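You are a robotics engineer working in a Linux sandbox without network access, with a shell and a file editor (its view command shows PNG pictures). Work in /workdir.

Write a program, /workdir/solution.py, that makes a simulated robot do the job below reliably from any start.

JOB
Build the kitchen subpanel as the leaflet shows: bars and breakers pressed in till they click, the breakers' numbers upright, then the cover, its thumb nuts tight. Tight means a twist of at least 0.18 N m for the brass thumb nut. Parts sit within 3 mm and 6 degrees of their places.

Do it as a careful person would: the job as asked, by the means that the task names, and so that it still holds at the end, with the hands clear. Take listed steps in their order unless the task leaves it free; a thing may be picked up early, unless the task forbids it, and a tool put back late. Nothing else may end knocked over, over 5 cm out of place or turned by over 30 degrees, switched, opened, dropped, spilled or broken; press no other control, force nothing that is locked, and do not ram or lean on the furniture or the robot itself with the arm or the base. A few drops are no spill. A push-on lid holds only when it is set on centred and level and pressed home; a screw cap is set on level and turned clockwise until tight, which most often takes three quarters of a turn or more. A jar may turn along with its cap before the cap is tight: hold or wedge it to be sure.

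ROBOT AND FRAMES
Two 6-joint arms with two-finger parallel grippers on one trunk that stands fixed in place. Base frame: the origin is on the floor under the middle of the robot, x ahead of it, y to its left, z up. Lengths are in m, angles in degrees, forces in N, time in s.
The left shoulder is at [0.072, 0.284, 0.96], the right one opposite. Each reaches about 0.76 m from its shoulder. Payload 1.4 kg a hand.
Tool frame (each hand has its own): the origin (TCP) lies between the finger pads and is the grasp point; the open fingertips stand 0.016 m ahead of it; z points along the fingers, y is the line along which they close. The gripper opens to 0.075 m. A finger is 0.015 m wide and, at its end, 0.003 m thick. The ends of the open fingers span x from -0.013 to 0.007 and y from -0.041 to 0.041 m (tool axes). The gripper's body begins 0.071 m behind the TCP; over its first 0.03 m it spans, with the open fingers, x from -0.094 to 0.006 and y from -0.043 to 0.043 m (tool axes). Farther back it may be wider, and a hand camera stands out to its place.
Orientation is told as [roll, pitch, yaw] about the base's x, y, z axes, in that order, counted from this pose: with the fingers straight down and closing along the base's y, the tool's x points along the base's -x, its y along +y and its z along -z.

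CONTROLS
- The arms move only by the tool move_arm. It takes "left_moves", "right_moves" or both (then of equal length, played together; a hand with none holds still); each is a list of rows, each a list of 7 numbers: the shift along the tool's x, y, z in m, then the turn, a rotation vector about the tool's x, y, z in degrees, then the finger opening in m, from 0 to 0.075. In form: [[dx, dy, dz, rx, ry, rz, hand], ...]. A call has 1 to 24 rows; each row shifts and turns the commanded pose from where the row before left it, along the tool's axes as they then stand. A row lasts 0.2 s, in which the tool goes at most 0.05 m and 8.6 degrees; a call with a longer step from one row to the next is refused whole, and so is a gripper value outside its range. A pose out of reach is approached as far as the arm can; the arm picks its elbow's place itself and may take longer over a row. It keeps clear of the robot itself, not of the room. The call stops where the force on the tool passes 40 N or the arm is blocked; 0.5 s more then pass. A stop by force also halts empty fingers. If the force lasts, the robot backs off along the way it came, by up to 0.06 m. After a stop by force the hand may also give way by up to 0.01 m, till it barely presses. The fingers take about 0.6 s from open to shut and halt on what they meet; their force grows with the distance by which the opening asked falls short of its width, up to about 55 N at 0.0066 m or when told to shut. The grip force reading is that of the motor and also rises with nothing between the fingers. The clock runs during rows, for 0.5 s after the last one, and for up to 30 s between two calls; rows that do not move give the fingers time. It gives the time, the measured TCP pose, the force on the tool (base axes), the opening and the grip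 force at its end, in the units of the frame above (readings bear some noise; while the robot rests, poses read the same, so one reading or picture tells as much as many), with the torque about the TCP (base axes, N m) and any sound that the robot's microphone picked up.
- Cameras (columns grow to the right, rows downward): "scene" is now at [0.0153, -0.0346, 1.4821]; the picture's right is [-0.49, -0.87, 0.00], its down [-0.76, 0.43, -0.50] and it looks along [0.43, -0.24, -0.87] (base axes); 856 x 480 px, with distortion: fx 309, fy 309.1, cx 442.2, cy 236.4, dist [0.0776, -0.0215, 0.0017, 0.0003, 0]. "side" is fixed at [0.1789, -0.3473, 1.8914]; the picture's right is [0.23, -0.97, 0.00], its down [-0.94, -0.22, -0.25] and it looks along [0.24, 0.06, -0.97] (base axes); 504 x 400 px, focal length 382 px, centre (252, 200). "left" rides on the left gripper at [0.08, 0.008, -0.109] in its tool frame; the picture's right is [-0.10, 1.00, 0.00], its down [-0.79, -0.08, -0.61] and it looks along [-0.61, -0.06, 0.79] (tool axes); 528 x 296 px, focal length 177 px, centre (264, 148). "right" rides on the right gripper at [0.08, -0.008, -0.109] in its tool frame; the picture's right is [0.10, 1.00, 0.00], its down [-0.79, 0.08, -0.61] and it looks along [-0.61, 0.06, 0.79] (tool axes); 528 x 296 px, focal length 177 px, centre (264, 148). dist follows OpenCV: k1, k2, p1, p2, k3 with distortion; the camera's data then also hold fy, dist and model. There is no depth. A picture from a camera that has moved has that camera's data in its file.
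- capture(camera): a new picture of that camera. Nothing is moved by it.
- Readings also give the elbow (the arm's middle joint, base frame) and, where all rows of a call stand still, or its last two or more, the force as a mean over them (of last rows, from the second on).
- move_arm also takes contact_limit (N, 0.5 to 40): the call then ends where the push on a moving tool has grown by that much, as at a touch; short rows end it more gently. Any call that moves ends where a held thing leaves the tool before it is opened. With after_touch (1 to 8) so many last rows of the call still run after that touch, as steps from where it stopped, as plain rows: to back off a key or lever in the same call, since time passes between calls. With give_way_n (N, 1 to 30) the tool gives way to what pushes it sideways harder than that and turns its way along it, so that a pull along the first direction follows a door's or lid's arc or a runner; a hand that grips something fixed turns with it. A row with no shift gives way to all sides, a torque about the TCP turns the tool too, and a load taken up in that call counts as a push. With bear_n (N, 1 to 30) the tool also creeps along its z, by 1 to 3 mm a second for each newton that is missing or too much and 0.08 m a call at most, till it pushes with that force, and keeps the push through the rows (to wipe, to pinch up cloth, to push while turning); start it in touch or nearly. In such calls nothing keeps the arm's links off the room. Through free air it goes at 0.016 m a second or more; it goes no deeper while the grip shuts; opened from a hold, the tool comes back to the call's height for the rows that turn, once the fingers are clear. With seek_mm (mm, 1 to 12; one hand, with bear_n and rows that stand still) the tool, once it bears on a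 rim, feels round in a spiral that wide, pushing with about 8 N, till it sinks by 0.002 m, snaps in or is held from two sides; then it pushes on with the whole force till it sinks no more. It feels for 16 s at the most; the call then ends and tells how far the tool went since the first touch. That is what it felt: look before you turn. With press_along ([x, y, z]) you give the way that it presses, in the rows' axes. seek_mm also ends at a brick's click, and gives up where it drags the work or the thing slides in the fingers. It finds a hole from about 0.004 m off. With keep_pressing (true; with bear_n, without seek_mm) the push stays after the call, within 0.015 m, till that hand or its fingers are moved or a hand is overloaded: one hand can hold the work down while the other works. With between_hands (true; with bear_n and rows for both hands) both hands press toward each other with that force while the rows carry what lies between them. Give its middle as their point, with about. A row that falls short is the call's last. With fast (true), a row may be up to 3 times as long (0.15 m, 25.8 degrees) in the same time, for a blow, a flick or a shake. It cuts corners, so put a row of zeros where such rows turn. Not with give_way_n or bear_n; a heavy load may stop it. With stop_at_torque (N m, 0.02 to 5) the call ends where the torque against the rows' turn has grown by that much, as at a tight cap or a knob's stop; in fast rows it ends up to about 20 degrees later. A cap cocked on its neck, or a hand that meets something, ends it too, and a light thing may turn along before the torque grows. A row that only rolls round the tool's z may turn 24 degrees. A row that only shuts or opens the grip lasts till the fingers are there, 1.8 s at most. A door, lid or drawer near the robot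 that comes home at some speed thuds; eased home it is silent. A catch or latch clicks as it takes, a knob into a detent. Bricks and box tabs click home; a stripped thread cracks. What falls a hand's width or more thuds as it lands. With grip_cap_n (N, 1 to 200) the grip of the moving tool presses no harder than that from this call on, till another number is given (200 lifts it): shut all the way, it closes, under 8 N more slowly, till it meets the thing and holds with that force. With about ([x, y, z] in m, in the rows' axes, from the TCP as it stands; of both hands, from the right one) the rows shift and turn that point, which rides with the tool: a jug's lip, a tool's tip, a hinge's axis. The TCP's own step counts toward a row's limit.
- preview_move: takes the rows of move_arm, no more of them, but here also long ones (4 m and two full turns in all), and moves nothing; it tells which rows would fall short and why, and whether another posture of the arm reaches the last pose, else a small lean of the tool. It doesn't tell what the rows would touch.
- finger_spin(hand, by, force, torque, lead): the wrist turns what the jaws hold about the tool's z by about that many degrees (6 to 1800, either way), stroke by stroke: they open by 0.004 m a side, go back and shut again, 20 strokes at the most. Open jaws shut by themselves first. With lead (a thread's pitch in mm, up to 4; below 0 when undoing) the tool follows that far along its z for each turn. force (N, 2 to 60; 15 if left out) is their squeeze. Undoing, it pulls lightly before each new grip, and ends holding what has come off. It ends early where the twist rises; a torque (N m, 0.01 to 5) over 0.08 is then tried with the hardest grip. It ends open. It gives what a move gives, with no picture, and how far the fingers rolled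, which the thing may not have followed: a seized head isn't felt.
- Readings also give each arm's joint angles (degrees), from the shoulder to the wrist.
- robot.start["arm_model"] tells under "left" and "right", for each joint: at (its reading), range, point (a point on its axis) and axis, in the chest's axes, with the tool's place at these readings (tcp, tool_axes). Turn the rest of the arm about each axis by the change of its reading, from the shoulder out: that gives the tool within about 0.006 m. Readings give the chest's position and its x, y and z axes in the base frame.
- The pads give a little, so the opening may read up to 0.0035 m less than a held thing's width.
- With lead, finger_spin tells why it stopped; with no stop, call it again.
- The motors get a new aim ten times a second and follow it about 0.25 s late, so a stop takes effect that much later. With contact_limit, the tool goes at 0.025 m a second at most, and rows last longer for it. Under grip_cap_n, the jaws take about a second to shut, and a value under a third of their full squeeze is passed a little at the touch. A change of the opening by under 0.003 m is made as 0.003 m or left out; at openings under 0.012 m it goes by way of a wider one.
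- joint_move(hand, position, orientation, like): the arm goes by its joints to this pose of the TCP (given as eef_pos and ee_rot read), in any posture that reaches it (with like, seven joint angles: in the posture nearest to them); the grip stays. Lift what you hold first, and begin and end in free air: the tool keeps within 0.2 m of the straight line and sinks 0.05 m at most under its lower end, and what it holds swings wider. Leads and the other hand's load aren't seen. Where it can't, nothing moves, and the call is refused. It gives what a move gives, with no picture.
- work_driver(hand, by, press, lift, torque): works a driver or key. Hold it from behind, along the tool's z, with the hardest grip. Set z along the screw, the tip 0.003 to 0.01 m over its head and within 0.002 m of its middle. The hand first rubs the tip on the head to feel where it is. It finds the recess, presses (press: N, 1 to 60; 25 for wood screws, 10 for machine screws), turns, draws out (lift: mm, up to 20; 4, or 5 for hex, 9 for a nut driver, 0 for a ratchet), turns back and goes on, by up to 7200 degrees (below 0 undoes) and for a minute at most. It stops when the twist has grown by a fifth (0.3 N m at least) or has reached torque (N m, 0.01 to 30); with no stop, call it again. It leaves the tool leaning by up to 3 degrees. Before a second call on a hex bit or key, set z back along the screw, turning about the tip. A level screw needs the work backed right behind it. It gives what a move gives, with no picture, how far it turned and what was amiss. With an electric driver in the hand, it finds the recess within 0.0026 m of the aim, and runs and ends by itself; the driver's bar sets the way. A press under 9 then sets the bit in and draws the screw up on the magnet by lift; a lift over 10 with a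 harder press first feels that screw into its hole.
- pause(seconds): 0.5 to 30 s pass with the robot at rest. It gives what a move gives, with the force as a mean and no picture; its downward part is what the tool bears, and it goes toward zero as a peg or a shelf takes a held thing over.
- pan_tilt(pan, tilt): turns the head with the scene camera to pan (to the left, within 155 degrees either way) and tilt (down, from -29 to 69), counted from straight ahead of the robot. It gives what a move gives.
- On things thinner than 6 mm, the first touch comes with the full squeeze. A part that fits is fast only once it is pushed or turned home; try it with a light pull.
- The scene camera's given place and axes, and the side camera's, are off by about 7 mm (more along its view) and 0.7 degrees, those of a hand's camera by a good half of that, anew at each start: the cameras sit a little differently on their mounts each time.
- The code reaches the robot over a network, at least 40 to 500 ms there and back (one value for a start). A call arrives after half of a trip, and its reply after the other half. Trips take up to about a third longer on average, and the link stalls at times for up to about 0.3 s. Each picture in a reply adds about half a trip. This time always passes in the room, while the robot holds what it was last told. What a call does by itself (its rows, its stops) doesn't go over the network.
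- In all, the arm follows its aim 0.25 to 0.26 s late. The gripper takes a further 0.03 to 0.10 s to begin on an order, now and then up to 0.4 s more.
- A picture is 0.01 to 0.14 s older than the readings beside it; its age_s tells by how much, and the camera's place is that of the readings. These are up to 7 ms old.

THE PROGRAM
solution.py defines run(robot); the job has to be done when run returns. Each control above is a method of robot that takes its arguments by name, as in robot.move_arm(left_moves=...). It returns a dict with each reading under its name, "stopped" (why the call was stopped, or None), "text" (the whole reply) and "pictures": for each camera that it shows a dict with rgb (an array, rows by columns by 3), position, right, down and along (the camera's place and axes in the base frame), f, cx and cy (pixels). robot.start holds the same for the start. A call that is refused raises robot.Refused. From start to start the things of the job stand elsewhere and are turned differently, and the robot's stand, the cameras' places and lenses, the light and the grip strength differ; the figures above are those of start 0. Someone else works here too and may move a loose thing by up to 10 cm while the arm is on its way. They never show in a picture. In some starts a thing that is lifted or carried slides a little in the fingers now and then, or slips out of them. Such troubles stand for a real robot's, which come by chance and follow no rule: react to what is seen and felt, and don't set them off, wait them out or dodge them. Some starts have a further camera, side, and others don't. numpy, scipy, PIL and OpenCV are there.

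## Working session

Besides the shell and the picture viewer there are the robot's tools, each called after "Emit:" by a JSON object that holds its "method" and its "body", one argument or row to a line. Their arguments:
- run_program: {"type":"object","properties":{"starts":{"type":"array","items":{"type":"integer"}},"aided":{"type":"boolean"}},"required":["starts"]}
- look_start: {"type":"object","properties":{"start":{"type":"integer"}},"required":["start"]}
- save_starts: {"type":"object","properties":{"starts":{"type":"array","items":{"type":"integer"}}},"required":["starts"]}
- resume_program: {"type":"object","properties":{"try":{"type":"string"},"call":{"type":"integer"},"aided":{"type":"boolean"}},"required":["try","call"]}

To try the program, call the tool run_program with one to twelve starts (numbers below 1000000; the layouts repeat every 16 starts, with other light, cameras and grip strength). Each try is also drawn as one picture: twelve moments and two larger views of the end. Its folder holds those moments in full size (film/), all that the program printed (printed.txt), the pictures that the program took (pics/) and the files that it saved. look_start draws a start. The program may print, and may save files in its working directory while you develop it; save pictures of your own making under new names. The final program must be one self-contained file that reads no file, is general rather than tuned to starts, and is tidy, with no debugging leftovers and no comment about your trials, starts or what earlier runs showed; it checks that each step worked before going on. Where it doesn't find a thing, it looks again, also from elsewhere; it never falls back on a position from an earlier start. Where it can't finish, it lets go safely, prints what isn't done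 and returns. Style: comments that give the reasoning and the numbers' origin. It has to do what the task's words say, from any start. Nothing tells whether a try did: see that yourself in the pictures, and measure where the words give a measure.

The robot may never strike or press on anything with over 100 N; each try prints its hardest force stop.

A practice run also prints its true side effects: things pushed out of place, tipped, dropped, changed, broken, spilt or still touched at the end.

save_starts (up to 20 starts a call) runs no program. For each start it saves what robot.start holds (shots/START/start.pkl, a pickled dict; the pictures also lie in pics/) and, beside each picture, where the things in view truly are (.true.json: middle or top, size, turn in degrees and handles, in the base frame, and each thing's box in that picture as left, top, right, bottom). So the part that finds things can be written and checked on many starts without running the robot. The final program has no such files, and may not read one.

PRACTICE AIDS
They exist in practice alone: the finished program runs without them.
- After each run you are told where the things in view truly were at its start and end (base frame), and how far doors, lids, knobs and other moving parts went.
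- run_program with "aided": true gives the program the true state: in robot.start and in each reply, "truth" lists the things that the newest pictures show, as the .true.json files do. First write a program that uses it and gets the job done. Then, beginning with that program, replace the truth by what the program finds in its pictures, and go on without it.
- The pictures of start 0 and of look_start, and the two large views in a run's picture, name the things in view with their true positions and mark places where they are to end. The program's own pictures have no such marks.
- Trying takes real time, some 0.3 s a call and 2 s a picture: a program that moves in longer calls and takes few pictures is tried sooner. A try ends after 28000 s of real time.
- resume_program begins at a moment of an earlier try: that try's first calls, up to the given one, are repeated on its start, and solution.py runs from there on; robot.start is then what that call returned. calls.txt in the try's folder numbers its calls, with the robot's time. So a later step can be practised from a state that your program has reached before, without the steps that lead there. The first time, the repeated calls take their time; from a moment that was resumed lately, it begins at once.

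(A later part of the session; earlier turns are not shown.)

```bash
cd /workdir && cat src/work.py
```

```text
from plan import *


def widest(cell, thing, tools, width, most=0.02):
    """The widest opening, up to most beyond the thing's width, at which the gripper keeps clear at these poses."""
    openings = np.minimum(width + np.arange(most, 0.005, -0.002), 0.075)
    gaps = [hand_gap(np.array(tools), opening, cell.solids(thing)[1:]).min() for opening in openings]
    return openings[np.argmax(np.minimum(gaps, 0.004) + 0.3 * openings)]


def approach(cell, thing, T, width, opening):
    """The pose just clear of a thing from which the gripper has the most room on its way to the grasp T."""
    ways = np.array([mix * np.array([0, 0, 1]) - (1 - mix) * T[:3, 2] for mix in (1, 0.67, 0.33, 0)])
    ways = pose(ways[:, None] / np.linalg.norm(ways, axis=1)[:, None, None] * np.arange(0.004, 0.041, 0.004)[:, None]) @ T
    way = max(ways, key=lambda tools: np.minimum(hand_gap(tools, opening, cell.solids()[1:]), 0.008).sum())
    clear = hand_gap(way, max(width - 0.008, 0), [(thing.kind.blocks, thing.T)]) > 0.006
    return way[max(clear.argmax(), 2) if clear.any() else -1]


def look_closely(cell, arm, thing):
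    """Brings the map of a thing and its neighbours, and the tool's place among them, up to date.

    If the thing isn't there, it is looked for elsewhere, and the answer is False."""
    cam = arm.picture()
    located = cell.locate(arm, cam)
    if not examine(cell, arm, cam, thing) and not examine(cell, arm, cam, thing, 0.13):
        cell.phantoms.append((thing.name, thing.middle))
        look_again(cell, arm, thing, thing.middle)
        return False
    if thing.resting:
        # That the thing rests on the bench tells the camera's height and tilt, also where the box is out of sight.
        shapes, things = cell.scene(cam, arm)
        k = things.index(thing)
        fit = Fit(cam, shapes, [k, 0] if located else [k], [k], diagonal(loose(0.002, 0.3), planar(thing.T, 0.003, rad(2))), BENCH, False)
        thing.T = fit.things[k][1]
        arm.believe(cam.T)
        note("close", "located" if located else "", cell.last_locate[0], "%.2f" % cell.last_locate[1], fmt(cell.last_locate[2][:3]), fmt(fit.x[:3] * 1e3))  #dev
    for other in cell.things:
        if other is not thing and other.T is not None and not other.home and np.linalg.norm(other.middle - thing.middle) < 0.13:
            old = other.T
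            if cell.refit(arm, cam, other, 0.003, 3).share.max() < 0.45:
                other.T = old
    return True


def moved(A, B):
    """Whether two poses differ by more than a plan's slack."""
    return np.linalg.norm((A - B)[:3, 3]) > 0.015 or np.linalg.norm((A - B)[:3, :3]) > 0.3


def take(cell, arm, thing, g):
    """Picks a thing up with its grasp number g. Returns False if a look shows that the plan no longer holds."""
    G, width, planned = thing.kind.tools[g], thing.kind.widths[g], thing.T
    arm.grip(widest(cell, thing, [planned @ G], width))
    cell.travel(arm, arm.solve(lookout(planned @ G))[0])
    if not look_closely(cell, arm, thing):
        return False
    thing.T = min(thing.T @ thing.kind.turns, key=lambda T: np.linalg.norm(T - planned))
    T = thing.T @ G
    opening = widest(cell, thing, [T], width)
    if moved(T, planned @ G) or not np.isfinite(strain(*arm.solve(T), 0.5)) or hand_gap(T[None], opening, cell.solids(thing)[1:])[0] < 0:
        note("replan", fmt(six(inv(planned) @ thing.T)), strain(*arm.solve(T), 0.5))  #dev
        thing.blame(g, 0.2)
        return False
    arm.grip(opening)
    hover = approach(cell, thing, T, width, opening)
    arm.line(hover, speed=0.06)
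    arm.settle(hover, 0.0018, PAD, tries=3)
    thing.sure = False
    arm.line(T, speed=0.04)
    if arm.settle(T, 0.0018, PAD, 0.8) < 0.005:
        arm.grip(0)
    note("gripped", fmt(six(inv(T) @ arm.tool())), "w %.1f of %.1f, open %.0f" % (arm.width * 1e3, width * 1e3, opening * 1e3), fmt((hover - T)[:3, 3] * 1e3, 0))  #dev
    # The pads give by up to 3.5 mm.
    if not -0.005 < arm.width - width < 0.002:
        arm.grip(opening)
        arm.line(hover, lookout(T))
        raise Setback("the fingers missed")
    # The pads have turned and pushed the thing's faces into line with their own.
    off = inv(T) @ arm.tool()
    cell.held, cell.origin, arm.load = thing, thing.T if thing.resting else None, arm.width
    cell.grasp = cell.anchor = G @ pose(off[:3, 3] * (1, 0, 1), rot(1, logm(off[:3, :3])[1]))
    arm.line(up(arm.tool(), 0.03))
    return True


def drag(cell, thing, after, start, end):
    """Draws a thing over the bench with the shut fingertips on its top, from start to end, towards the pose after."""
    planned = thing.T
    cost, arm, tools, tip = drag_hand(cell, np.linspace(start, end, 3), cell.solids(thing))
    note("drag", thing.name, "%.1f" % cost, arm.hand, fmt(start[:2] * 1e3, 0), fmt((end - start)[:2] * 1e3, 0))  #dev
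    arm.grip(0)
    cell.travel(arm, arm.solve(lookout(tools[0]))[0])
    if not look_closely(cell, arm, thing):
        return
    thing.T = min(thing.T @ thing.kind.turns, key=lambda T: np.linalg.norm(T - planned))
    if moved(thing.T, planned):
        return
    shift = pose(apply(thing.T @ inv(planned), start) - start)
    tools, thing.sure = shift @ tools, False
    # Pads grip better than the bench does, so a few newtons take the thing along; a two-pole breaker slips at 3 N.
    force, way = 6 if "green" in thing.name else 4, (end - start) / np.linalg.norm(end - start)
    arm.settle(arm.over(tools[0], 0.008, tip), 0.002, tip, turn=0.01)
    arm.push((0, 0, -force), tip, arm.lower(tools[0], tip))
    arm.line(*tools[1:], speed=0.04, touch=True, bend=arm.bend(force * (0.5 * way - (0, 0, 1)), tip))
    thing.T = shift @ after
    arm.relax()
    arm.line(up(arm.tool(), 0.02), lookout(arm.tool()))
    look_closely(cell, arm, thing)


def watch(cell, arm, T):
    """Looks at the held thing and the box. Returns the thing's shift and turn from pose T."""
    cam = arm.picture()
    gripped, share = cell.anchor, refit_held(cell, arm, cam)
    cell.locate(arm, cam)
    miss = offset(T, arm.tool() @ inv(cell.grasp))
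    note("watch", mmd(miss), "held %.2f" % share, fmt(six(inv(gripped) @ cell.grasp)), "slid" * (cell.anchor is not gripped), cell.last_locate[0], "%.2f" % cell.last_locate[1], truly(cell, cell.held, arm.tool() @ inv(cell.grasp)))  #dev
    cell.scene(cam, arm); show(cell, cam, [cell.held.T], cell.held)  #dev
    return miss


def align(cell, arm, T, height, within, turn=0.03, tries=5):
    """Brings the held thing to where it will sink by this height to pose T, by pictures of it and of the box."""
    for k in range(tries + 1):
        hover = arm.over(T @ cell.grasp, height, cell.foot)
        if k and arm.settle(hover, within, cell.foot, turn=turn, tries=0) < within:
            return True
        if k < tries:
            arm.settle(hover, 0.7 * within, cell.foot, turn=turn)
            watch(cell, arm, hover @ inv(cell.grasp))
    return False


def carry(cell, arm, poses, fees, entry, height):
    """Takes the held thing to about this height over that of the poses which suits the grasp best, and returns the pose."""
    there = None
    for _ in range(4):
        tools = poses @ cell.grasp
        cost = fees + strain(*arm.solve(tools), 0.5) + strain(*arm.solve(entry @ tools), 0.3) / 2
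        cost += tightness([arm], tools, np.full(len(tools), arm.width), cell.solids())[0]
        if not np.isfinite(cost.min()):
            break
        if there is not None and cost[there] < cost.min() + 1.5:
            return poses[there]
        there = cost.argmin()
        note("carry to", there, "%.1f" % cost[there])  #dev
        cell.travel(arm, arm.solve(arm.over(tools[there], height, cell.foot))[0])
        watch(cell, arm, poses[there])
    raise Setback("the grasp doesn't suit the place")


def touch_down(cell, arm, T, force):
    """Lowers the held thing to pose T and lets it bear with a force. Returns its shift and turn from T."""
    joints = arm.lower(T @ cell.grasp, cell.foot)
    pre = offset(T, arm.tool() @ inv(cell.grasp))  #dev
    arm.push((0, 0, -force), cell.foot, joints)
    mid = offset(T, arm.tool() @ inv(cell.grasp))  #dev
    arm.relax()
    note("down", mmd(pre), mmd(mid), mmd(offset(T, arm.tool() @ inv(cell.grasp))))  #dev
    return offset(T, arm.tool() @ inv(cell.grasp))


def let_go(cell, arm, T):
    """Opens the fingers on the held thing, which comes to rest at T, and draws the hand away."""
    thing, tool, width = cell.held, arm.tool(), arm.width + 0.001
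    opening = widest(cell, thing, [tool], width, 0.014)
    cell.held, thing.T, thing.sure = None, T, False
    arm.grip(opening)
    arm.line(approach(cell, thing, tool, width, opening), lookout(tool), speed=0.06)


def put_down(cell, arm, T):
    """Sets the held thing on the bench: at pose T, or elsewhere if there is none or the way it is held doesn't allow that."""
    stops, tolls = stops_for(cell, cell.held)
    if T is not None:
        stops, tolls = np.concatenate([[T], stops]), np.r_[0, 4 + tolls + np.linalg.norm(stops - T, axis=(1, 2))]
    T = carry(cell, arm, stops, tolls, np.eye(4), 0.03)
    arm.settle(arm.over(T @ cell.grasp, 0.012, cell.foot), 0.003, cell.foot, turn=0.06)
    let_go(cell, arm, pose(touch_down(cell, arm, T, 2.0)[:3] * (1, 1, 0)) @ T)


def fingertip(cell, point):
    """The arm, the pose of its shut gripper and the point of that which press on a point with the least bend in the joints."""
    yaws, leans = np.meshgrid(rad(np.arange(-30, 31, 5)), rad(np.arange(-60, 31, 2)))
    options = []
    for arm in cell.arms:
        # The hand leans about its closing axis, so that both fingers bear.
        R = rot(2, np.arctan2(*(point - BASE[arm.hand])[1::-1]) + yaws.ravel()) @ rot(1, leans.ravel()) @ DOWN
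        low = FINGERS[((R @ FINGERS[:, :3].T)[:, 2] - FINGERS[:, 3]).argmin(1)]
        tips = low[:, :3] * (1, 0, 1) - low[:, 3:4] * R[:, 2]
        tools = pose(point - (R @ tips[..., None])[..., 0], R)
        joints, spare = arm.solve(tools)
        bends = np.abs(jacobian(arm.hand, joints, tips)[:, 2] / STIFFNESS)
        cost = strain(joints, spare) + 300 * bends.max(1) + 200 * bends.sum(1) + 400 * bends[:, 4:].sum(1) + np.where(spare > 0.011, 0, 9)
        gaps = hand_gap(up(tools, 0.004), 0.0, cell.solids())
        options += zip(cost + crowding(gaps + 0.001), [arm] * len(R), tools, tips)
    note("fingertip cost %.1f" % min(o[0] for o in options))  #dev
    return min(options, key=lambda option: option[0])[1:]


def press(cell, thing, S):
    """Presses a part into its seat S with the shut fingertips on its top. Returns whether it clicked.

    The push has to aim at the middle of the part's foot. On a bar it may slant outward by 10 degrees, which spares joint 4."""
    spot, slant = ((0, 0, 0.023), 0.17) if "bar" in thing.name else ((0.003, 0, 0.0603), 0.0)
    arm, T, tip = fingertip(cell, apply(S, spot))
    outward = (T[:3, 3] - BASE[arm.hand]) * (1, 1, 0)
    outward /= np.linalg.norm(outward)
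    J = jacobian(arm.hand, arm.solve(T)[0], tip)[:3] / STIFFNESS
    way = np.clip((J[2, 3] - J[2, 1]) / (outward @ J[:, 3]), 0, slant) * outward - (0, 0, 1)
    T = pose(-spot[2] * way * (1, 1, 0)) @ T
    arm.grip(0)
    cell.travel(arm, arm.solve(arm.over(T, 0.025, tip))[0])
    cam = arm.picture()
    cell.locate(arm, cam)
    thing.T = S
    fit = cell.refit(arm, cam, thing, 0.002, 2, 3)
    note("seated", fmt(six(inv(S) @ thing.T)), "%.2f" % fit.share.max(), arm.hand, "lean %.0f" % np.degrees(np.arccos(-T[2, 2])), truly(cell, thing, thing.T))  #dev
    show(cell, cam, [thing.T], thing)  #dev
    if fit.share.max() < 0.25 or np.linalg.norm(offset(S, thing.T, spot)[:3]) > 0.008:
        return False
    T = pose(apply(thing.T, spot) - apply(S, spot)) @ T
    arm.settle(arm.over(T, 0.008, tip), 0.0012, tip, turn=0.01)
    clicks, joints = cell.clicks, arm.lower(T, tip)
    # The line of the push is uncertain by some millimetres, so it sweeps across the foot's narrow side.
    narrow = thing.kind.size[:2].argmin()
    ways = way + np.outer((0, -0.5, -1, 0, 0.5, 1, 0), S[:3, narrow]) * min(0.3 * thing.kind.size[narrow] / spot[2], 0.18)
    # At about 11 degrees of bend in a joint the arm stops as blocked.
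    most = ways * rad(10.5) / np.abs(arm.bend(ways, tip)).max(1, keepdims=True)
    try:
        for share in (0.15, 0.35, 0.5, 0.65, 0.8, 0.9, 1, 1.1):
            arm.push(share * (most if share > 0.4 else most[0]), tip, joints)
            slid = offset(T, arm.tool(), tip)[:3]
            note("press", "%.1f" % (share * -most[0, 2]), fmt(way, 2), fmt(slid * 1e3), fmt(arm.force), arm.reply.get("heard"), fmt(np.degrees(arm.aim - arm.read)))  #dev
            if cell.clicks > clicks or np.linalg.norm(slid[:2]) > 0.009:
                break
        arm.relax()
    except Setback:
        note("blocked")  #dev
    arm.line(up(arm.tool(), 0.025))
    return cell.clicks > clicks


def fit_bar(cell, arm, thing, S):
    goal = carry(cell, arm, *goals_for(cell, thing.name, S), 0.025)
    for _ in range(3):
        align(cell, arm, goal, 0.012, 0.0014, tries=3)
        touch_down(cell, arm, goal, 4.0)
        # The pocket's funnel takes each end of the bar from 3.2 mm off.
        miss = watch(cell, arm, goal)
        if max(abs(miss[0]) + abs(miss[5]) * thing.kind.size[1] / 2, abs(miss[1])) < 0.0028 and miss[2] < 0.006:
            return let_go(cell, arm, S)
        arm.line(arm.over(goal @ cell.grasp, 0.014, cell.foot))
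    raise Setback("the bar doesn't find its pocket")


def slip_between(cell, arm, S, side):
    """Two neighbours leave a breaker 0.8 mm a side. So it goes in rolled: low edge first, then sliding down one of them."""
    low, toward = apply(inv(cell.grasp), (0, side * 0.0123, 0)), side * S[:3, 1]
    for _ in range(4):
        start = rolled(S, side, 0.004, 7, 0.004)
        align(cell, arm, start, 0.017, 0.0015, 0.04, 3)
        arm.lower(start @ cell.grasp, low)
        note("edge down", fmt(six(inv(start) @ arm.tool() @ inv(cell.grasp))))  #dev
        if offset(start @ cell.grasp, arm.tool(), low)[2] < 0.0035:
            arm.line(rolled(S, side, 0.006, 7) @ cell.grasp, speed=0.01, touch=True, bend=arm.bend(2 * toward - (0, 0, 0.5), low))
            note("edge across", fmt(six(inv(rolled(S, side, 0.006, 7)) @ arm.tool() @ inv(cell.grasp))))  #dev
            arm.line(*[rolled(S, side, *step) @ cell.grasp for step in ((0.009, 2.5), (0.02, 2), (0.028, 1))], speed=0.02, touch=True,
                     bend=arm.bend(toward - (0, 0, 1), low))
            note("between", mmd(offset(rolled(S, side, 0.028, 1), arm.tool() @ inv(cell.grasp))))  #dev
            if offset(rolled(S, side, 0.028, 1) @ cell.grasp, arm.tool(), low)[2] < 0.007:
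                return
        arm.line(arm.over(start @ cell.grasp, 0.02, low), speed=0.05)
    raise Setback("the breaker doesn't get between its neighbours")


def fit_breaker(cell, arm, thing, S):
    sides = neighbours(cell, S, thing.kind.size[1])
    carry(cell, arm, *goals_for(cell, thing.name, S), 0.06 if sides else 0.03)
    if len(sides) == 2:
        slip_between(cell, arm, S, sides[0])
    elif sides:
        beside = S @ pose((0, -0.007 * sides[0], 0.025)) @ cell.grasp
        arm.line(up(beside, 0.047))
        arm.settle(up(beside, 0.047), 0.003, cell.foot, tries=2)
        arm.line(beside, speed=0.05)
    # Over a neighbour the fingers can't go all the way down: from there the breaker slides.
    solids = cell.solids()
    end = next(up(S, h) for h in np.arange(0, 0.03, 0.001) if hand_gap(up(S, h)[None] @ cell.grasp, arm.width + 0.008, solids)[0] > 0.001)
    for _ in range(3):
        align(cell, arm, end, 0.008 if sides else 0.022, 0.0015, 0.02, 3)
        touch_down(cell, arm, end, 2.0)
        # The tray's funnel takes the breaker from 3.2 mm off.
        miss = watch(cell, arm, end)
        if np.abs(miss[:2]).max() < 0.0026 and miss[2] < 0.005:
            return let_go(cell, arm, S)
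    raise Setback("the breaker doesn't find its place")


def slide_on(cell, arm, end, depth, turn):
    """Sets the held thing on its studs and lets it down them, by this depth, to the pose end."""
    top, angles = up(end, depth), np.arange(0, 4.1 * np.pi, np.pi / 6)
    for _ in range(4):
        align(cell, arm, top, 0.01, 0.001, turn, 5)
        note("aligned", mmd(offset(top, arm.tool() @ inv(cell.grasp))))  #dev
        for radius in (0, 0.002, 0.004):
            if radius:
                # It rests on a stud's tip: it feels round under a light push, till the hole comes by.
                spiral = np.c_[np.cos(angles), np.sin(angles), 0 * angles] * np.linspace(radius - 0.002, radius, len(angles))[:, None]
                arm.line(*pose(spiral) @ up(top, -0.003) @ cell.grasp, speed=0.012, touch=True, bend=arm.bend((0, 0, -1), cell.foot))
                note("spiral", radius, mmd(offset(top, arm.tool() @ inv(cell.grasp))))  #dev
            elif touch_down(cell, arm, up(top, -0.004), 1.0)[2] > 0.0045:
                continue
            if offset(top, arm.tool() @ inv(cell.grasp))[2] < -0.0015:
                arm.line(end @ cell.grasp, speed=0.02, touch=True, bend=arm.bend((0, 0, -1), cell.foot))
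                if watch(cell, arm, end)[2] < 0.0045:
                    return
        arm.line(up(arm.tool(), 0.008), arm.over(top @ cell.grasp, 0.015, cell.foot), speed=0.04)
        watch(cell, arm, top)
    raise Setback("it doesn't find its studs")


def fit_cover(cell, arm, thing, S):
    carry(cell, arm, *goals_for(cell, thing.name, S), 0.045)
    slide_on(cell, arm, S, STUD_TIP / 1000 - RIM / 1000, 0.12)
    let_go(cell, arm, S)


def check_cover(cell, thing, S):
    """Looks from both sides whether the cover lies on the box's rim."""
    misses = []
    for arm, y in zip(cell.arms, (0.1, -0.1)):
        for cam in hand_view(cell, arm, (-0.03, y, 0.06), (-0.2, y, 0.2)):
            thing.T = S
            if cell.locate(arm, cam) and cell.refit(arm, cam, thing, 0.002, 1, 2).share.max() > 0.4:
                misses.append(np.linalg.norm(offset(S, thing.T, (-0.03, y, 0))[:3]))
            note("cover", fmt(six(inv(S) @ thing.T)), fmt(cell.last_locate[3:], 2), misses, truly(cell, thing, thing.T))  #dev
            show(cell, cam, [thing.T], thing)  #dev
    return np.mean(misses or 1) < 0.003


def best_stroke(cell, thing, S):
    """The arm and the tool poses of the longest clockwise stroke round a stud, the hand leaning about its closing axis."""
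    grasps = thing.kind.tools[thing.kind.tools[:, 1, 1] > 0]
    tools = up(S, 0.002) @ pose(R=rot(2, -rad(np.arange(0, 360, 5)))) @ grasps[:, None]
    flat, solids, options = tools.reshape(-1, 4, 4), cell.solids(thing), []
    gap = np.minimum(hand_gap(flat, 0.026, solids), hand_gap(flat, 0.044, solids))
    for arm in cell.arms:
        joints, spare = arm.solve(flat)
        cost = np.where((gap > 0.003) & (spare > 0.008), strain(joints, spare, 1.5), np.inf).reshape(len(grasps), -1)
        for row, way in zip(np.tile(cost, 2), np.tile(tools, (1, 2, 1, 1))):
            for first in np.nonzero(np.isinf(row[:-1]) & np.isfinite(row[1:]))[0][:2] + 1:
                count = np.isinf(np.r_[row[first:], np.inf]).argmax()
                options.append((count - row[first:first + count].mean(), arm, way[first:first + count]))
    return max(options, key=lambda option: option[0], default=(0, None, None))[1:]


def nut_height(cell, arm, thing, way):
    """Goes to look at a nut from the start of its stroke. Returns how far it stands over the cover."""
    S = thing.T
    cell.travel(arm, arm.solve(lookout(way[0]))[0])
    cam = arm.picture()
    cell.locate(arm, cam)
    shapes, things = cell.scene(cam, arm)
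    k = things.index(thing)
    fit = Fit(cam, shapes, [k], [k], diagonal(np.zeros((6, 0)), np.diag([0.0003, 0.0003, 0.005, 0.005, 0.005, 0])), BENCH)
    note("nut height", fmt(fit.x[6:9] * 1e3), "%.2f" % fit.share[k], cell.last_locate[0], "%.2f" % cell.last_locate[1], truly(cell, thing, S))  #dev
    show(cell, cam, [fit.things[k][1]], thing)  #dev
    return fit.x[8]


def stroke(arm, way, squeeze, twist, turning):
    """Grips a nut and turns it along the way till the twist grows by so much. Returns the degrees turned, and whether it did."""
    arm.grip(0, grip_cap_n=squeeze)
    if not 0.021 < arm.width < 0.028:
        raise Setback("no nut between the fingers")
    start, tight = arm.tool(), False
    try:
        arm.follow(arm.solve(way[1:])[0], touch=True, turning=turning, stop_at_torque=twist)
    except Stopped as stop:
        tight = "torque" in str(stop)
        if not tight:
            raise
    finally:
        note("stroke", squeeze, tight, "w %.1f f %.0f" % (arm.width * 1e3, arm.reply[arm.hand + "_gripper_force"]), "tz %.2f" % arm.reply[arm.hand + "_torque"][2], fmt(six(inv(way[-1]) @ arm.tool())), arm.reply.get("heard"))  #dev
        k = np.linalg.norm(way - arm.tool(), axis=(1, 2)).argmin()
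        arm.grip(0.044, grip_cap_n=200)
    arm.follow(arm.solve(way[k::-1])[0])
    return 5 * k, tight


def tighten(cell, thing, S):
    """Runs a nut down its stud and tightens it. Returns whether it is tight on the cover."""
    arm, way = best_stroke(cell, thing, S)
    if arm is None:
        return False
    arm.grip(0.044)
    thing.T = S
    before = nut_height(cell, arm, thing, way)
    arm.line(up(way[0], 0.025), up(way[0], THREAD), speed=0.06)
    turned, firm, done = 0, False, False
    while not done and turned < 360 * (TURNS + 3):
        here = up(way, THREAD * max(1 - turned / 360 / TURNS, 0))
        # Squeezed with 25 N the pads slip at about 0.35 N m, which spares the thread when the nut comes home at speed.
        # Then the full grip and a slow turn have to meet 0.3 N m at once: well over the 0.18 asked for.
        by, tight = stroke(arm, here[:6], 200, 0.3, 8) if firm else stroke(arm, here, 25, 0.2, 37)
        turned, done, firm = turned + by, firm and tight, tight
    note("turned", turned, done)  #dev
    arm.line(up(arm.tool(), 0.025))
    # A nut that binds early stands high. The height seen is off by up to 3 mm, but by the same before and after.
    after = nut_height(cell, arm, thing, way)
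    return done and (turned > 180 * TURNS or after < 0.0025 or before - after > 0.003)


def fit_nut(cell, arm, thing, S):
    end = carry(cell, arm, *goals_for(cell, thing.name, S), 0.03)
    slide_on(cell, arm, end, (STUD_TIP - RIM - 2) / 1000 - THREAD, 0.03)
    let_go(cell, arm, end)


# For each sort of part: how it is brought onto its seat, and how it is made fast there.
METHODS = dict(bar=(fit_bar, press), breaker=(fit_breaker, press), cover=(fit_cover, check_cover), nut=(fit_nut, tighten))


def transfer(cell, thing, steps, S):
    """Carries out a plan's first step. If that is also its last, and there is a seat S, the thing goes onto that."""
    note("plan", thing.name, desc(thing, steps))  #dev
    arm, g, thing.T, goal = steps[0]
    try:
        if take(cell, arm, thing, g):
            if len(steps) > 1 or S is None:
                put_down(cell, arm, goal)
            else:
                METHODS[thing.name.split()[-1]][0](cell, arm, thing, S)
    except Setback:
        thing.blame(g, 1.5)
        raise


def next_move(cell, things, goals, S=None, spared=()):
    """The move that best helps one of the things towards the goal poses, as a function to call; None if there is none."""
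    cost, steps, thing = min(((*plan(cell, t, *goals), t) for t in things), key=lambda option: option[0])
    hardship = effort(cell, thing, thing.T, cell.solids(thing)) if steps else np.inf
    note("next", thing.name, "%.1f %.1f" % (cost, hardship))  #dev
    # A thing that is hard to grasp where it lies is first pulled to a better place.
    for t in things if not steps else [thing] if hardship > 4 else []:
        cost, pull = plan_pull(cell, t) if t.resting and t.name != "cover" else (np.inf, None)
        if cost < hardship:
            return functools.partial(drag, cell, t, *pull)
    if steps:
        return functools.partial(transfer, cell, thing, steps, S)
    # Where neither works, it is hemmed in: that neighbour goes whose absence, with that of the nearer ones, frees it.
    for t in things if len(spared) < 2 else ():
        others = [o for o in cell.things if o.T is not None and not o.home and o is not t and o not in spared and o.name != "cover"]
        others = sorted(others, key=lambda o: np.linalg.norm(o.middle - t.middle))[:5]
        for k, other in enumerate(others):
            if plan(cell, t, *goals, without=others[:k + 1])[1] or t.resting and plan_pull(cell, t, others[:k + 1])[1]:
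                move = next_move(cell, [other], (*stops_for(cell, other, avoid=t.middle), None), spared=(*spared, t))
                if move:
                    return move
    return None


def choose(cell, name, S):
    """The next move for a part of this name and its seat S, or None."""
    loose = [t for t in cell.things if t.T is not None and not t.home]
    # What lies behind the box is fetched out first: to get at it, the hand's camera has to dip into the empty box.
    bench, _, *fixed = cell.solids(*loose)
    built = [block("steel", 100, 150, (0, STUD_TIP + 5))], cell.box
    for t in loose:
        if t.name != name and apply(inv(cell.box), t.middle)[0] > 0.1:
            if effort(cell, t, t.T, [bench, built, *fixed]) > effort(cell, t, t.T, [bench, *fixed]) + 4:
                if move := next_move(cell, [t], (*stops_for(cell, t), None)):
                    return move
    things = [t for t in loose if t.name == name]
    return next_move(cell, things, goals_for(cell, name, S), S) if things else None


def recover(cell):
    """Frees the hand after a setback: what it has lost is looked for, and what it holds is put back."""
    arm, thing = cell.arm, cell.held
    lost = thing and arm.width < arm.load - 0.004
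    if lost:
        cell.held, thing.T, thing.strayed, arm.load = None, None, True, 0.0
    arm.relax()
    where = arm.tool()
    arm.line(up(where, 0.04), speed=0.06)
    if lost:
        look_again(cell, arm, thing, where[:3, 3])
    elif thing:
        put_down(cell, arm, cell.origin)


def on_seat(thing, S):
    """Whether a thing stands on the seat S, or up its stud, give or take what a picture from afar leaves open."""
    miss = min((offset(S, T) for T in thing.T @ thing.kind.turns), key=lambda miss: np.linalg.norm(miss[3:]))
    return np.linalg.norm(miss / (0.005, 0.005, 0.009, 0.15, 0.15, 0.2)) < 1


def install(cell, name, S):
    """Brings a part of this name to its seat S and makes it fast, deciding anew after every move. Returns whether that worked."""
    troubled, failures = False, 0
    for _ in range(30):
        try:
            if troubled:
                recover(cell)
            troubled = False
            save(cell, name)  #dev
            things = [t for t in cell.things if t.name == name and not t.home and t.T is not None]
            thing = next((t for t in things if on_seat(t, S)), None)
            # After three vain tries a part is taken out and set in afresh, but a nut is never pulled at.
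            if thing and (failures % 4 < 3 or "nut" in name):
                failures += 1
                if METHODS[name.split()[-1]][1](cell, thing, S):
                    thing.T, thing.home = S, True
                    return True
                note("NOT FAST", name)  #dev
                look_again(cell, cell.arm, thing, S[:3, 3])
            elif move := choose(cell, name, S):
                failures += bool(thing)
                move()
            else:
                note("NO MOVE", name, len(things))  #dev
                failures += 3
                for t in things:
                    t.T, t.mishaps = None, 0.0
                survey(cell)
        except Setback as setback:
            note("SETBACK", name, setback)  #dev
            troubled = True
        if failures > 8 and not troubled:
            break
    return False


def begin(cell):
    """Finds the box, calibrates both arms on it and finds the parts. Returns whether there is a box."""
    cell.things = [Thing(name) for name in TELLTALE for part, _ in LEAFLET if part == name]
    cams = [find_box(cell)]
    if cell.box is not None:
        for arm in cell.arms:
            cams += cell.calibrate(arm)
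        survey(cell, cams)
    return cell.box is not None


def stand_down(cell):
    """Puts down what a hand may still hold, and takes both hands away."""
    for step in (recover, recover, *[functools.partial(Cell.park, arm=arm) for arm in cell.arms * 2]):
        if cell.held or step is not recover:
            with contextlib.suppress(Setback):
                step(cell)


def run(robot):
    cv2.setNumThreads(1)
    cell, left = Cell(robot), list(LEAFLET)
    try:
        if begin(cell):
            while left and install(cell, left[0][0], cell.box @ left[0][1]):
                left.pop(0)
    except Setback as setback:
        print("Stopped:", setback)
    stand_down(cell)
    print("Not done: " + ", ".join(name for name, _ in left) if left else "The subpanel is built.")
```

```bash
cd /workdir && cat src/kin.py src/cam.py src/shapes.py src/edges.py
```

```text
import contextlib
import functools

import numpy as np
import cv2
import scipy.linalg
from scipy.spatial.transform import Rotation

rad = np.radians


def rot(axis, angle):
    """Rotation matrix (or a stack of them) about axis 0, 1 or 2."""
    angle = np.asarray(angle, float)
    R = np.zeros(angle.shape + (3, 3))
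    i, j = (axis + 1) % 3, (axis + 2) % 3
    R[..., axis, axis] = 1
    R[..., i, i] = R[..., j, j] = np.cos(angle)
    R[..., j, i] = np.sin(angle)
    R[..., i, j] = -np.sin(angle)
    return R


def pose(p=(0, 0, 0), R=None):
    p = np.asarray(p, float)
    R = np.eye(3) if R is None else np.asarray(R, float)
    T = np.zeros(np.broadcast_shapes(p.shape[:-1], R.shape[:-2]) + (4, 4))
    T[..., :3, :3], T[..., :3, 3], T[..., 3, 3] = R, p, 1
    return T


def inv(T):
    Rt = np.swapaxes(T[..., :3, :3], -1, -2)
    return pose(-(Rt @ T[..., :3, 3:])[..., 0], Rt)


def apply(T, P):
    return np.asarray(P) @ np.swapaxes(T[..., :3, :3], -1, -2) + (T[:3, 3] if T.ndim == 2 else T[..., None, :3, 3])


def expm(v):
    return cv2.Rodrigues(np.asarray(v, float))[0]


def logm(R):
    return Rotation.from_matrix(R).as_rotvec()


def twist(v):
    return pose(v[:3], expm(v[3:6]))


DOWN = np.diag([-1.0, 1.0, -1.0])
BASE = {"left": np.array([0.06, 0.3, 0.96]), "right": np.array([0.06, -0.3, 0.96])}
SHOULDER, UPPER, FORE, WRIST, HAND, CRANK = 0.02, 0.264, (0.245, 0.06), 0.074, 0.1663, 0.044
AXES = (2, 1, 1, 1, 0, 2)
LOW = rad([-148, -88, -88, -178, -88, -118])
HIGH = rad([148, 118, 85, -2, 88, 118])


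def chain(hand, a):
    """Frames of the six joints and of the tool."""
    a = np.asarray(a, float)
    T, out = np.eye(4), []
    for k, p in enumerate([BASE[hand], (SHOULDER, 0, 0), (0, 0, UPPER), (FORE[0], 0, FORE[1]), (0, 0, -WRIST), (0, 0, 0)]):
        T = T @ pose(p, rot(AXES[k], a[..., k]))
        out.append(T)
    return out + [T @ pose((-CRANK, 0, -HAND), DOWN)]


def forward(hand, a):
    return chain(hand, a)[-1]


def jacobian(hand, a, point=(0, 0, 0)):
    """The shift of a point (tool frame) and the turn, in the base's axes, per radian of each joint."""
    frames = chain(hand, a)
    tip = (frames[-1][..., :3, :3] @ np.asarray(point, float)[..., None])[..., 0] + frames[-1][..., :3, 3]
    return np.stack([np.concatenate([np.cross(F[..., :3, k], tip - F[..., :3, 3]), F[..., :3, k]], -1) for F, k in zip(frames, AXES)], -1)


def offset(A, B, point=(0, 0, 0)):
    """The shift of a point and the turn, in the base's axes, from pose A to pose B."""
    return np.r_[apply(B, point) - apply(A, point), logm(B[:3, :3] @ A[:3, :3].T)]


def inverse(hand, T):
    """Joint angles for tool poses, and the reach left over in m (below 0: out of reach)."""
    R = T[..., :3, :3] @ DOWN
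    W = T[..., :3, 3] + R @ np.array([CRANK, 0, HAND]) - BASE[hand]
    a1 = np.arctan2(W[..., 1], W[..., 0])
    M = rot(2, -a1) @ R
    a5 = -np.arcsin(np.clip(M[..., 1, 2], -1, 1))
    phi = np.arctan2(M[..., 0, 2], M[..., 2, 2])
    a6 = np.arctan2(M[..., 1, 0], M[..., 1, 1])
    r = np.hypot(W[..., 0], W[..., 1]) - SHOULDER + WRIST * np.sin(phi)
    z = W[..., 2] + WRIST * np.cos(phi)
    fore, d = np.hypot(*FORE), np.hypot(r, z)
    bend = np.arccos(np.clip((d * d - UPPER ** 2 - fore ** 2) / (2 * UPPER * fore), -1, 1))
    a2 = np.arctan2(r, z) - np.arctan2(fore * np.sin(bend), UPPER + fore * np.cos(bend))
    a3 = bend - np.arctan2(*FORE)
    return np.stack([a1, a2, a3, phi - a2 - a3, a5, a6], -1), UPPER + fore - d


def tool_pose(reply, hand):
    R = Rotation.from_euler("xyz", reply[hand + "_ee_rot"], degrees=True).as_matrix() @ DOWN
    return pose(reply[hand + "_eef_pos"], R)


def reading(reply, hand):
    """The joint angles in a reply. Angles come rounded to 0.1 degree and the place to 0.1 mm, so all are weighed together."""
    q, s = reply[hand + "_joint angles"], 1 if hand == "right" else -1
    q = rad([s * q[0], q[1], q[3] - 90, q[4] - 90, -s * (q[5] - 90), -s * q[6]])
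    weights = np.repeat([rad(0.1) / 0.0001, 1], 3)
    J = jacobian(hand, q) * weights[:, None]
    return q + np.linalg.solve(J.T @ J + np.eye(6), J.T @ (offset(forward(hand, q), tool_pose(reply, hand)) * weights))
from kin import *


class Camera:
    """A new picture from the named camera, with its lens and its pose T (camera to base)."""

    def __init__(self, robot, name):
        picture = robot.capture(camera=name)["pictures"][name]
        self.name, self.rgb = name, picture["rgb"]
        u, _, v = np.linalg.svd(np.c_[picture["right"], picture["down"], picture["along"]])
        self.T = pose(picture["position"], u @ v)
        self.f = np.array([picture["f"], picture.get("fy", picture["f"])], float)
        self.c = np.array([picture["cx"], picture["cy"]], float) - 0.5
        self.dist = np.array(picture.get("dist", np.zeros(5)), float)
        self.h, self.w = self.rgb.shape[:2]
        self.image = self.rgb.astype(np.float32)
        # Per pixel: whether the robot hides it, to what depth a part may be sought there, and how well known things explain it.
        self.hidden, self.free, self.explained = np.zeros((3, self.h, self.w), np.float32)
        self.bench = self.odds = None

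    def pixels(self, Q):
        """Pixels of points given in the camera's own frame."""
        z = np.maximum(Q[..., 2], 1e-3)
        x, y = Q[..., 0] / z, Q[..., 1] / z
        if self.dist.any():
            k1, k2, p1, p2, k3 = self.dist.tolist()
            r2 = np.minimum(x * x + y * y, 3.5)
            g = 1 + r2 * (k1 + r2 * (k2 + r2 * k3))
            x, y = x * g + 2 * p1 * x * y + p2 * (r2 + 2 * x * x), y * g + 2 * p2 * x * y + p1 * (r2 + 2 * y * y)
        return np.stack([x * float(self.f[0]) + float(self.c[0]), y * float(self.f[1]) + float(self.c[1])], -1)

    def project(self, P):
        return self.pixels(apply(inv(self.T), P))

    def rays(self, uv):
        """Directions in the base frame through pixels."""
        uv = np.asarray(uv, float)
        xy = (uv - self.c) / self.f
        if self.dist.any() and xy.size:
            xy = cv2.undistortPoints(xy.reshape(-1, 1, 2), np.eye(3), self.dist).reshape(uv.shape)
        return np.concatenate([xy, np.ones(uv.shape[:-1] + (1,))], -1) @ self.T[:3, :3].T

    def on_plane(self, uv, z):
        d = self.rays(uv)
        return self.T[:3, 3] + d * ((z - self.T[2, 3]) / np.minimum(d[..., 2], -1e-3))[..., None]
from cam import *

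# Each paint's colour (RGB) on a top face and on a side face: medians over many pictures, scaled to one bench colour.
PAINT = dict(bench=((128, 107, 84), (70, 58, 45)), steel=((161, 159, 159), (82, 80, 79)), floor=((91, 90, 90), (45, 45, 45)),
             black=((82, 78, 77), (32, 29, 28)), body=((90, 86, 84), (38, 34, 30)), hole=((50, 45, 38), (25, 22, 20)),
             red=((192, 82, 76), (84, 30, 24)), blue=((88, 120, 176), (36, 46, 68)), green=((104, 154, 106), (38, 59, 35)),
             white=((220, 213, 207), (99, 92, 84)), tin=((198, 194, 192), (105, 96, 87)), brass=((190, 151, 74), (74, 51, 21)),
             copper=((193, 115, 72), (58, 24, 11)), yellow=((227, 183, 58), (100, 80, 25)), nut=((190, 151, 74), (74, 51, 21)))
PAINTS = list(PAINT)
COLOURS = np.array(list(PAINT.values()), float)


def lit(paint, up):
    """The colour of a paint on faces whose normals point upward by so much."""
    return COLOURS[paint, 1] + (COLOURS[paint, 0] - COLOURS[paint, 1]) * np.maximum(up, 0)[:, None]


def block(paint, x, y, z, axis=-1):
    """A box by its spans in mm (one number: that far either way); with axis, the cylinder inside it."""
    spans = np.array([(-s, s) if np.isscalar(s) else sorted(s) for s in (x, y, z)]) / 1000
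    return spans[:, 0], spans[:, 1], PAINTS.index(paint), axis


def disc(paint, x, y, r, z):
    return block(paint, (x - r, x + r), (y - r, y + r), z, 2)


def frame(paint, x, y, z, width):
    """Four blocks that make a rim with these outer spans."""
    (x0, x1), (y0, y1) = [(-s, s) if np.isscalar(s) else sorted(s) for s in (x, y)]
    return [block(paint, (x0, x0 + width), (y0, y1), z), block(paint, (x1 - width, x1), (y0, y1), z),
            block(paint, (x0 + width, x1 - width), (y0, y0 + width), z),
            block(paint, (x0 + width, x1 - width), (y1 - width, y1), z)]


class Shape:
    """A rigid thing made of blocks, with points along the edges that a camera can see."""

    def __init__(self, blocks, step=0.003):
        self.lo, self.hi, self.paint, self.axis = (np.array(v) for v in zip(*blocks))
        self.low, self.high = self.lo.min(0), self.hi.max(0)
        points, tangents, across, owner = [], [], [], []
        for n, (lo, hi, _, axis) in enumerate(blocks):
            for k in range(3) if axis < 0 else [axis]:
                i, j = (k + 1) % 3, (k + 2) % 3
                I, J, K = np.eye(3)[[i, j, k]]
                if axis < 0:
                    count = int((hi[k] - lo[k]) / step + 0.25)
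                    rows = [(a * I + b * J + (lo[k] + (hi[k] - lo[k]) * (m + 0.5) / count) * K, K, I)
                            for m in range(count) for a in (lo[i], hi[i]) for b in (lo[j], hi[j])]
                else:
                    r, mid = (hi[i] - lo[i]) / 2, (lo + hi) / 2 * (1 - K)
                    turns = np.linspace(0, 2 * np.pi, max(8, int(2 * np.pi * r / step)), endpoint=False)
                    rows = [(mid + r * (np.cos(a) * I + np.sin(a) * J) + h * K, np.cos(a) * J - np.sin(a) * I, K)
                            for a in turns for h in ([lo[k], hi[k]] if hi[k] - lo[k] > 0.0012 else [hi[k]])]
                for p, t, u in rows:
                    points.append(p), tangents.append(t), across.append(u), owner.append(n)
        P, D, U = np.array(points), np.array(tangents), np.array(across)
        # An edge is real where the four quadrants around it are neither all filled nor one flat face of one paint.
        V = np.cross(D, U)
        q = np.array([self.paint_at(P + 4e-5 * (a * U + b * V)) for a, b in ((1, 1), (1, -1), (-1, -1), (-1, 1))])
        flat = ((q[0] == q[1]) & (q[2] == q[3])) | ((q[0] == q[3]) & (q[1] == q[2]))
        keep = ~flat & (q < 0).any(0)
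        keep &= np.isin(np.arange(len(P)), np.unique(np.c_[P * 2000, np.abs(D) * 9].round(), axis=0, return_index=True)[1])
        self.points, self.tangents, self.owner = P[keep], D[keep], np.array(owner)[keep]

    def paint_at(self, P):
        out = np.full(len(P), -1)
        for lo, hi, paint, axis in zip(self.lo, self.hi, self.paint, self.axis):
            u = np.abs(2 * P - lo - hi) / (hi - lo)
            inside = (u < 1).all(1)
            if axis >= 0:
                inside &= (u * u).sum(1) - u[:, axis] ** 2 < 1
            out[inside] = paint
        return out

    def edges(self, eye):
        """Edge points with their directions, and the outlines of upright cylinders as seen from eye."""
        P, D, owner = [self.points], [self.tangents], [self.owner]
        for n in np.nonzero((self.axis == 2) & (self.hi[:, 2] - self.lo[:, 2] > 0.004))[0]:
            lo, hi = self.lo[n], self.hi[n]
            mid, r = (lo + hi) / 2, (hi[0] - lo[0]) / 2
            d = eye[:2] - mid[:2]
            half = np.arccos(min(1.0, r / np.linalg.norm(d)))
            for a in np.arctan2(d[1], d[0]) + np.array([-half, half]):
                z = np.arange(lo[2] + 0.002, hi[2] - 0.001, 0.002)
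                P.append(np.c_[np.tile(mid[:2] + r * np.array([np.cos(a), np.sin(a)]), (len(z), 1)), z])
                D.append(np.tile([0.0, 0, 1], (len(z), 1))), owner.append(np.full(len(z), n))
        return np.concatenate(P), np.concatenate(D), np.concatenate(owner)

    def cast(self, origin, rays):
        """Per ray: the distance to the first block, its paint and the normal there."""
        dist, paint, normal = np.full(len(rays), np.inf), np.full(len(rays), -1), np.zeros(rays.shape)
        w = 1 / np.where(np.abs(rays) < 1e-9, 1e-9, rays)
        a, b = (self.low - origin) * w, (self.high - origin) * w
        near = np.nonzero(np.maximum(np.minimum(a, b).max(1), 0) < np.maximum(a, b).min(1))[0]
        if not len(near):
            return dist, paint, normal
        d, w = rays[near], w[near]
        a, b = (self.lo - origin)[:, None] * w, (self.hi - origin)[:, None] * w
        enter, leave = np.minimum(a, b), np.maximum(a, b)
        for n in np.nonzero(self.axis >= 0)[0]:
            ij = [k for k in range(3) if k != self.axis[n]]
            o, r = (origin - (self.lo[n] + self.hi[n]) / 2)[ij], (self.hi[n] - self.lo[n])[ij[0]] / 2
            A, B = (d[:, ij] ** 2).sum(1) + 1e-12, d[:, ij] @ o
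            root = B * B - A * (o @ o - r * r)
            s = np.where(root > 0, np.sqrt(np.abs(root)), -1.0)
            enter[n][:, ij], leave[n][:, ij] = ((-B - s) / A)[:, None], ((-B + s) / A)[:, None]
        t = np.maximum(np.maximum(enter[..., 0], enter[..., 1]), enter[..., 2])
        t[(t > np.minimum(np.minimum(leave[..., 0], leave[..., 1]), leave[..., 2])) | (t < 0)] = np.inf
        first, rows = t.argmin(0), np.arange(len(near))
        face = enter[first, rows].argmax(1)
        dist[near], paint[near] = t[first, rows], self.paint[first]
        normal[near, face] = -np.sign(d[rows, face])
        return dist, paint, normal


def cast(origin, rays, things, bench):
    """Casts rays into (shape, pose) pairs on the bench: distance, paint, upward part of the normal, index of the thing."""
    dist = np.where(rays[:, 2] < 0, (bench - 0.002 - origin[2]) / np.minimum(rays[:, 2], -1e-9), 9.0)
    paint, up, which = np.zeros(len(rays), int), np.ones(len(rays)), np.full(len(rays), -1)
    for k, (shape, T) in enumerate(things):
        t, p, n = shape.cast((origin - T[:3, 3]) @ T[:3, :3], rays @ T[:3, :3])
        hit = t < dist
        dist[hit], paint[hit], up[hit], which[hit] = t[hit], p[hit], n[hit] @ T[2, :3], k
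    return dist, paint, up, which
from shapes import *


def sample(image, uv):
    """Bilinear samples of an image at pixel positions."""
    flat = np.asarray(uv, np.float32).reshape(-1, 2)
    padded = np.zeros(((len(flat) // 1024 + 1) * 1024, 2), np.float32)
    padded[:len(flat)] = flat
    out = cv2.remap(image, padded.reshape(-1, 1024, 2), None, cv2.INTER_LINEAR, borderMode=cv2.BORDER_REPLICATE)
    return out.reshape(len(padded), -1)[:len(flat)].reshape(uv.shape[:-1] + image.shape[2:])


class Edges:
    """The visible edge points of some of the things in a picture, and how they move with the poses."""

    def __init__(self, cam, things, tracked, bench):
        eye, found = cam.T[:3, 3], []
        for k in tracked:
            shape, T = things[k]
            P, D, owner = shape.edges(apply(inv(T), eye))
            found.append((P, apply(T, P), D @ T[:3, :3].T, np.full(len(P), k), owner))
        P, X, D, which, owner = (np.concatenate(v) for v in zip(*found))
        Q = apply(inv(cam.T), X)
        uv = cam.pixels(Q)
        t = cam.project(X + 0.001 * D) - uv
        length = np.linalg.norm(t, axis=1) + 1e-9
        ok = (Q[:, 2] > 0.03) & (uv > 3).all(1) & (uv < (cam.w - 4, cam.h - 4)).all(1)
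        ok &= length > 0.3 * 0.001 * cam.f[0] / np.maximum(Q[:, 2], 0.03)
        ok[ok] = sample(cam.hidden, uv[ok]) == 0
        rays = X[ok] - eye
        reach = np.linalg.norm(rays, axis=1)
        ok[ok] = cast(eye, rays / reach[:, None], things, bench)[0] > reach - 0.0008
        self.cam, self.things = cam, things
        self.P, self.Q, self.uv, self.which, self.owner = P[ok], Q[ok], uv[ok], which[ok], owner[ok]
        self.tangent = t[ok] / length[ok, None]
        self.normal = self.tangent[:, ::-1] * (-1, 1)
        self.count = len(self.uv)
        if self.count:
            sides, paints = [], []
            for s in (-0.6, 0.6):
                _, paint, up, _ = cast(eye, cam.rays(self.uv + s * self.normal), things, bench)
                sides.append(lit(paint, up)), paints.append(paint)
            self.paints, self.sides = np.array(paints).T, np.stack(sides, 1)
            # Light changes a face's brightness by a third or so, its hue hardly: trust the hue part of a contrast more.
            contrast = sides[1] - sides[0]
            grey = contrast.mean(1, keepdims=True)
            doubt = 0.3 * np.hypot(sides[0].mean(1), sides[1].mean(1))[:, None]
            trust = grey ** 2 / (grey ** 2 + doubt ** 2)
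            expected = 2.5 * (contrast - grey) + grey * trust
            size = np.linalg.norm(expected, axis=1, keepdims=True) + 1e-6
            self.expected, self.sure = expected / size, (size ** 2 / (size ** 2 + 15 ** 2))[:, 0]
            self.sure[(self.paints == PAINTS.index("nut")).any(1)] = 0

    def slopes(self, moved):
        """Pixels across each edge per twist: six columns for the camera, then six for each moved thing."""
        g = np.stack([((self.cam.pixels(self.Q + 1e-5 * e) - self.uv) * self.normal).sum(1) / 1e-5 for e in np.eye(3)], 1)
        columns = [-g, -np.cross(self.Q, g)]
        for k in moved:
            h = g @ (self.cam.T[:3, :3].T @ self.things[k][1][:3, :3]) * (self.which == k)[:, None]
            columns += [h, np.cross(self.P, h)]
        return np.concatenate(columns, 1)

    def responses(self, reach):
        """How much the picture looks like each edge at half-pixel steps across it."""
        s = np.arange(-2 * reach - 2, 2 * reach + 3) / 2
        at = self.uv[:, None] + s[:, None] * self.normal[:, None]
        lines = [sample(self.cam.image, at + k * self.tangent[:, None]) for k in (-1.2, 0, 1.2)]
        profile = sum(lines) / 3
        g = (profile[:, 3:-1] - profile[:, 1:-3]) * 0.6 + (profile[:, 4:] - profile[:, :-4]) * 0.2
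        lengthwise = np.linalg.norm((lines[2] - lines[0])[:, 2:-2], axis=2) / 2.4
        g = 2 * g - g.mean(2, keepdims=True)
        size = np.linalg.norm(g, axis=2)
        signed = np.maximum((g * self.expected[:, None]).sum(2), 0)
        strength = self.sure[:, None] * signed + (1 - self.sure[:, None]) * 0.7 * size
        strength *= size ** 2 / (size ** 2 + 3 * lengthwise ** 2 + 1)
        outside = (at < 0).any(2) | (at > (self.cam.w - 1, self.cam.h - 1)).any(2) | (sample(self.cam.hidden, at) > 0)
        strength[outside[:, 2:-2]] = 0
        return strength

    def peaks(self, reach):
        """Per edge: the offset (pixels) of the best nearby response, and a weight from 0 to 1 for its clearness."""
        r = self.responses(reach + 1)
        mid = r[:, 1:-1]
        s = (np.arange(mid.shape[1]) - (mid.shape[1] - 1) / 2) / 2
        score = np.where((mid >= r[:, :-2]) & (mid > r[:, 2:]), mid / (mid + 12) * np.exp(-0.5 * (s / (0.6 * reach)) ** 2), 0)
        k, rows = score.argmax(1), np.arange(self.count)
        a, b, c = r[rows, k], r[rows, k + 1], r[rows, k + 2]
        offset = s[k] + 0.25 * (a - c) / np.minimum(a - 2 * b + c, -1e-6)
        good = score[rows, k] > 0
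        return np.where(good, offset, 0), good * b * b / (b * b + 8 ** 2)


def search(table, slopes, mean, root, rng):
    """The twist mean + root @ z, z standard normal, that puts the edges on the best responses."""
    table = table / (table + 10)
    peak = np.maximum(table - cv2.blur(table, (13, 1)), 0)
    gain = 1 / np.sqrt(len(table)) * 6
    A, b, rows = (2 * slopes @ root).T.astype(np.float32), 2 * slopes @ mean + (table.shape[1] - 1) / 2, np.arange(len(table))
    pixels = np.sqrt((A ** 2).mean(1)) / 2 + 1e-6
    # Directions that move the edges alike are mixed, so that the steps stay even in the picture.
    spread, axes = np.linalg.eigh(A @ A.T / 4 / len(table))
    z = np.r_[np.zeros((1, len(pixels))), rng.normal(size=(3000, len(pixels)))]
    for blur in (3.0, 2.2, 1.6, 1.2, 0.8, 0.6, 0.4):
        smooth = np.pad(cv2.GaussianBlur(peak, (0, 1), blur * 1.5) * (1 + blur), ((0, 0), (1, 1)))
        cells = np.clip(z.astype(np.float32) @ A + (b + 1.5).astype(np.float32), 0, smooth.shape[1] - 1).astype(np.int32)
        score = gain * smooth.ravel()[cells + rows * smooth.shape[1]].sum(1) - 0.5 * (z * z).sum(1)
        best = z[np.argsort(-score)[:60]]
        steps = rng.normal(size=(1200, len(pixels))) * np.minimum(0.4 * blur / np.sqrt(np.abs(spread) + 1e-9), 0.3) @ axes.T
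        z = np.r_[best, np.tile(best, (20, 1)) + steps]
    return mean + root @ best[0]


class Fit:
    """Moves the camera and the moved things (indices) till the tracked things' edges lie on the picture's.

    root: the prior's spread; the twists of camera and things are root @ z with z standard normal."""

    def __init__(self, cam, things, tracked, moved, root, bench, wide=True):
        rng = np.random.default_rng(0)
        start, self.things = (cam.T, list(things)), list(things)
        # The share of each thing's edges, and of them all, that the picture bears out.
        self.x, self.count, self.share, self.borne = np.zeros(len(root)), 0, np.zeros(len(things)), 0.0
        self.spread = root @ root.T
        for stage, reach in enumerate(([None, None] if wide else [3]) + [2, 2, 1.5]):
            e = Edges(cam, self.things, tracked, bench)
            if e.count < 8:
                break
            J = e.slopes(moved)
            if reach is None:
                some = rng.permutation(e.count)[:500]
                width = int(np.clip(3 * np.percentile(np.linalg.norm(J @ root, axis=1), 80), 3, 30))
                if stage == 1 and np.abs(J @ self.x).max() < 4:
                    continue
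                self.x = self.x + search(e.responses(width)[some].astype(np.float32), J[some], -self.x, root, rng)
            else:
                offset, clear = e.peaks(reach)
                A, b, x = J @ root, offset + J @ self.x, self.x
                for scale in (0.5 * reach, 0.35 * reach, 0.3 * reach):
                    miss = b - J @ x
                    w = clear / (1 + (miss / scale) ** 2) ** 2
                    # Neighbouring points share their errors: count each as good to one pixel only.
                    H = A.T @ (A * w[:, None]) + np.eye(A.shape[1])
                    x = root @ np.linalg.solve(H, A.T @ (w * b))
                self.x, self.spread, self.count, self.edges = x, root @ np.linalg.solve(H, root.T), e.count, e
                self.miss, self.weight = b - J @ x, w
                hit = clear * (np.abs(self.miss) < 1)
                self.borne = hit.mean()
                self.share = np.bincount(e.which, hit, len(things)) / np.maximum(np.bincount(e.which, minlength=len(things)), 1)
            cam.T = start[0] @ twist(self.x[:6])
            for n, k in enumerate(moved):
                self.things[k] = (things[k][0], things[k][1] @ twist(self.x[6 * n + 6:6 * n + 12]))
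```

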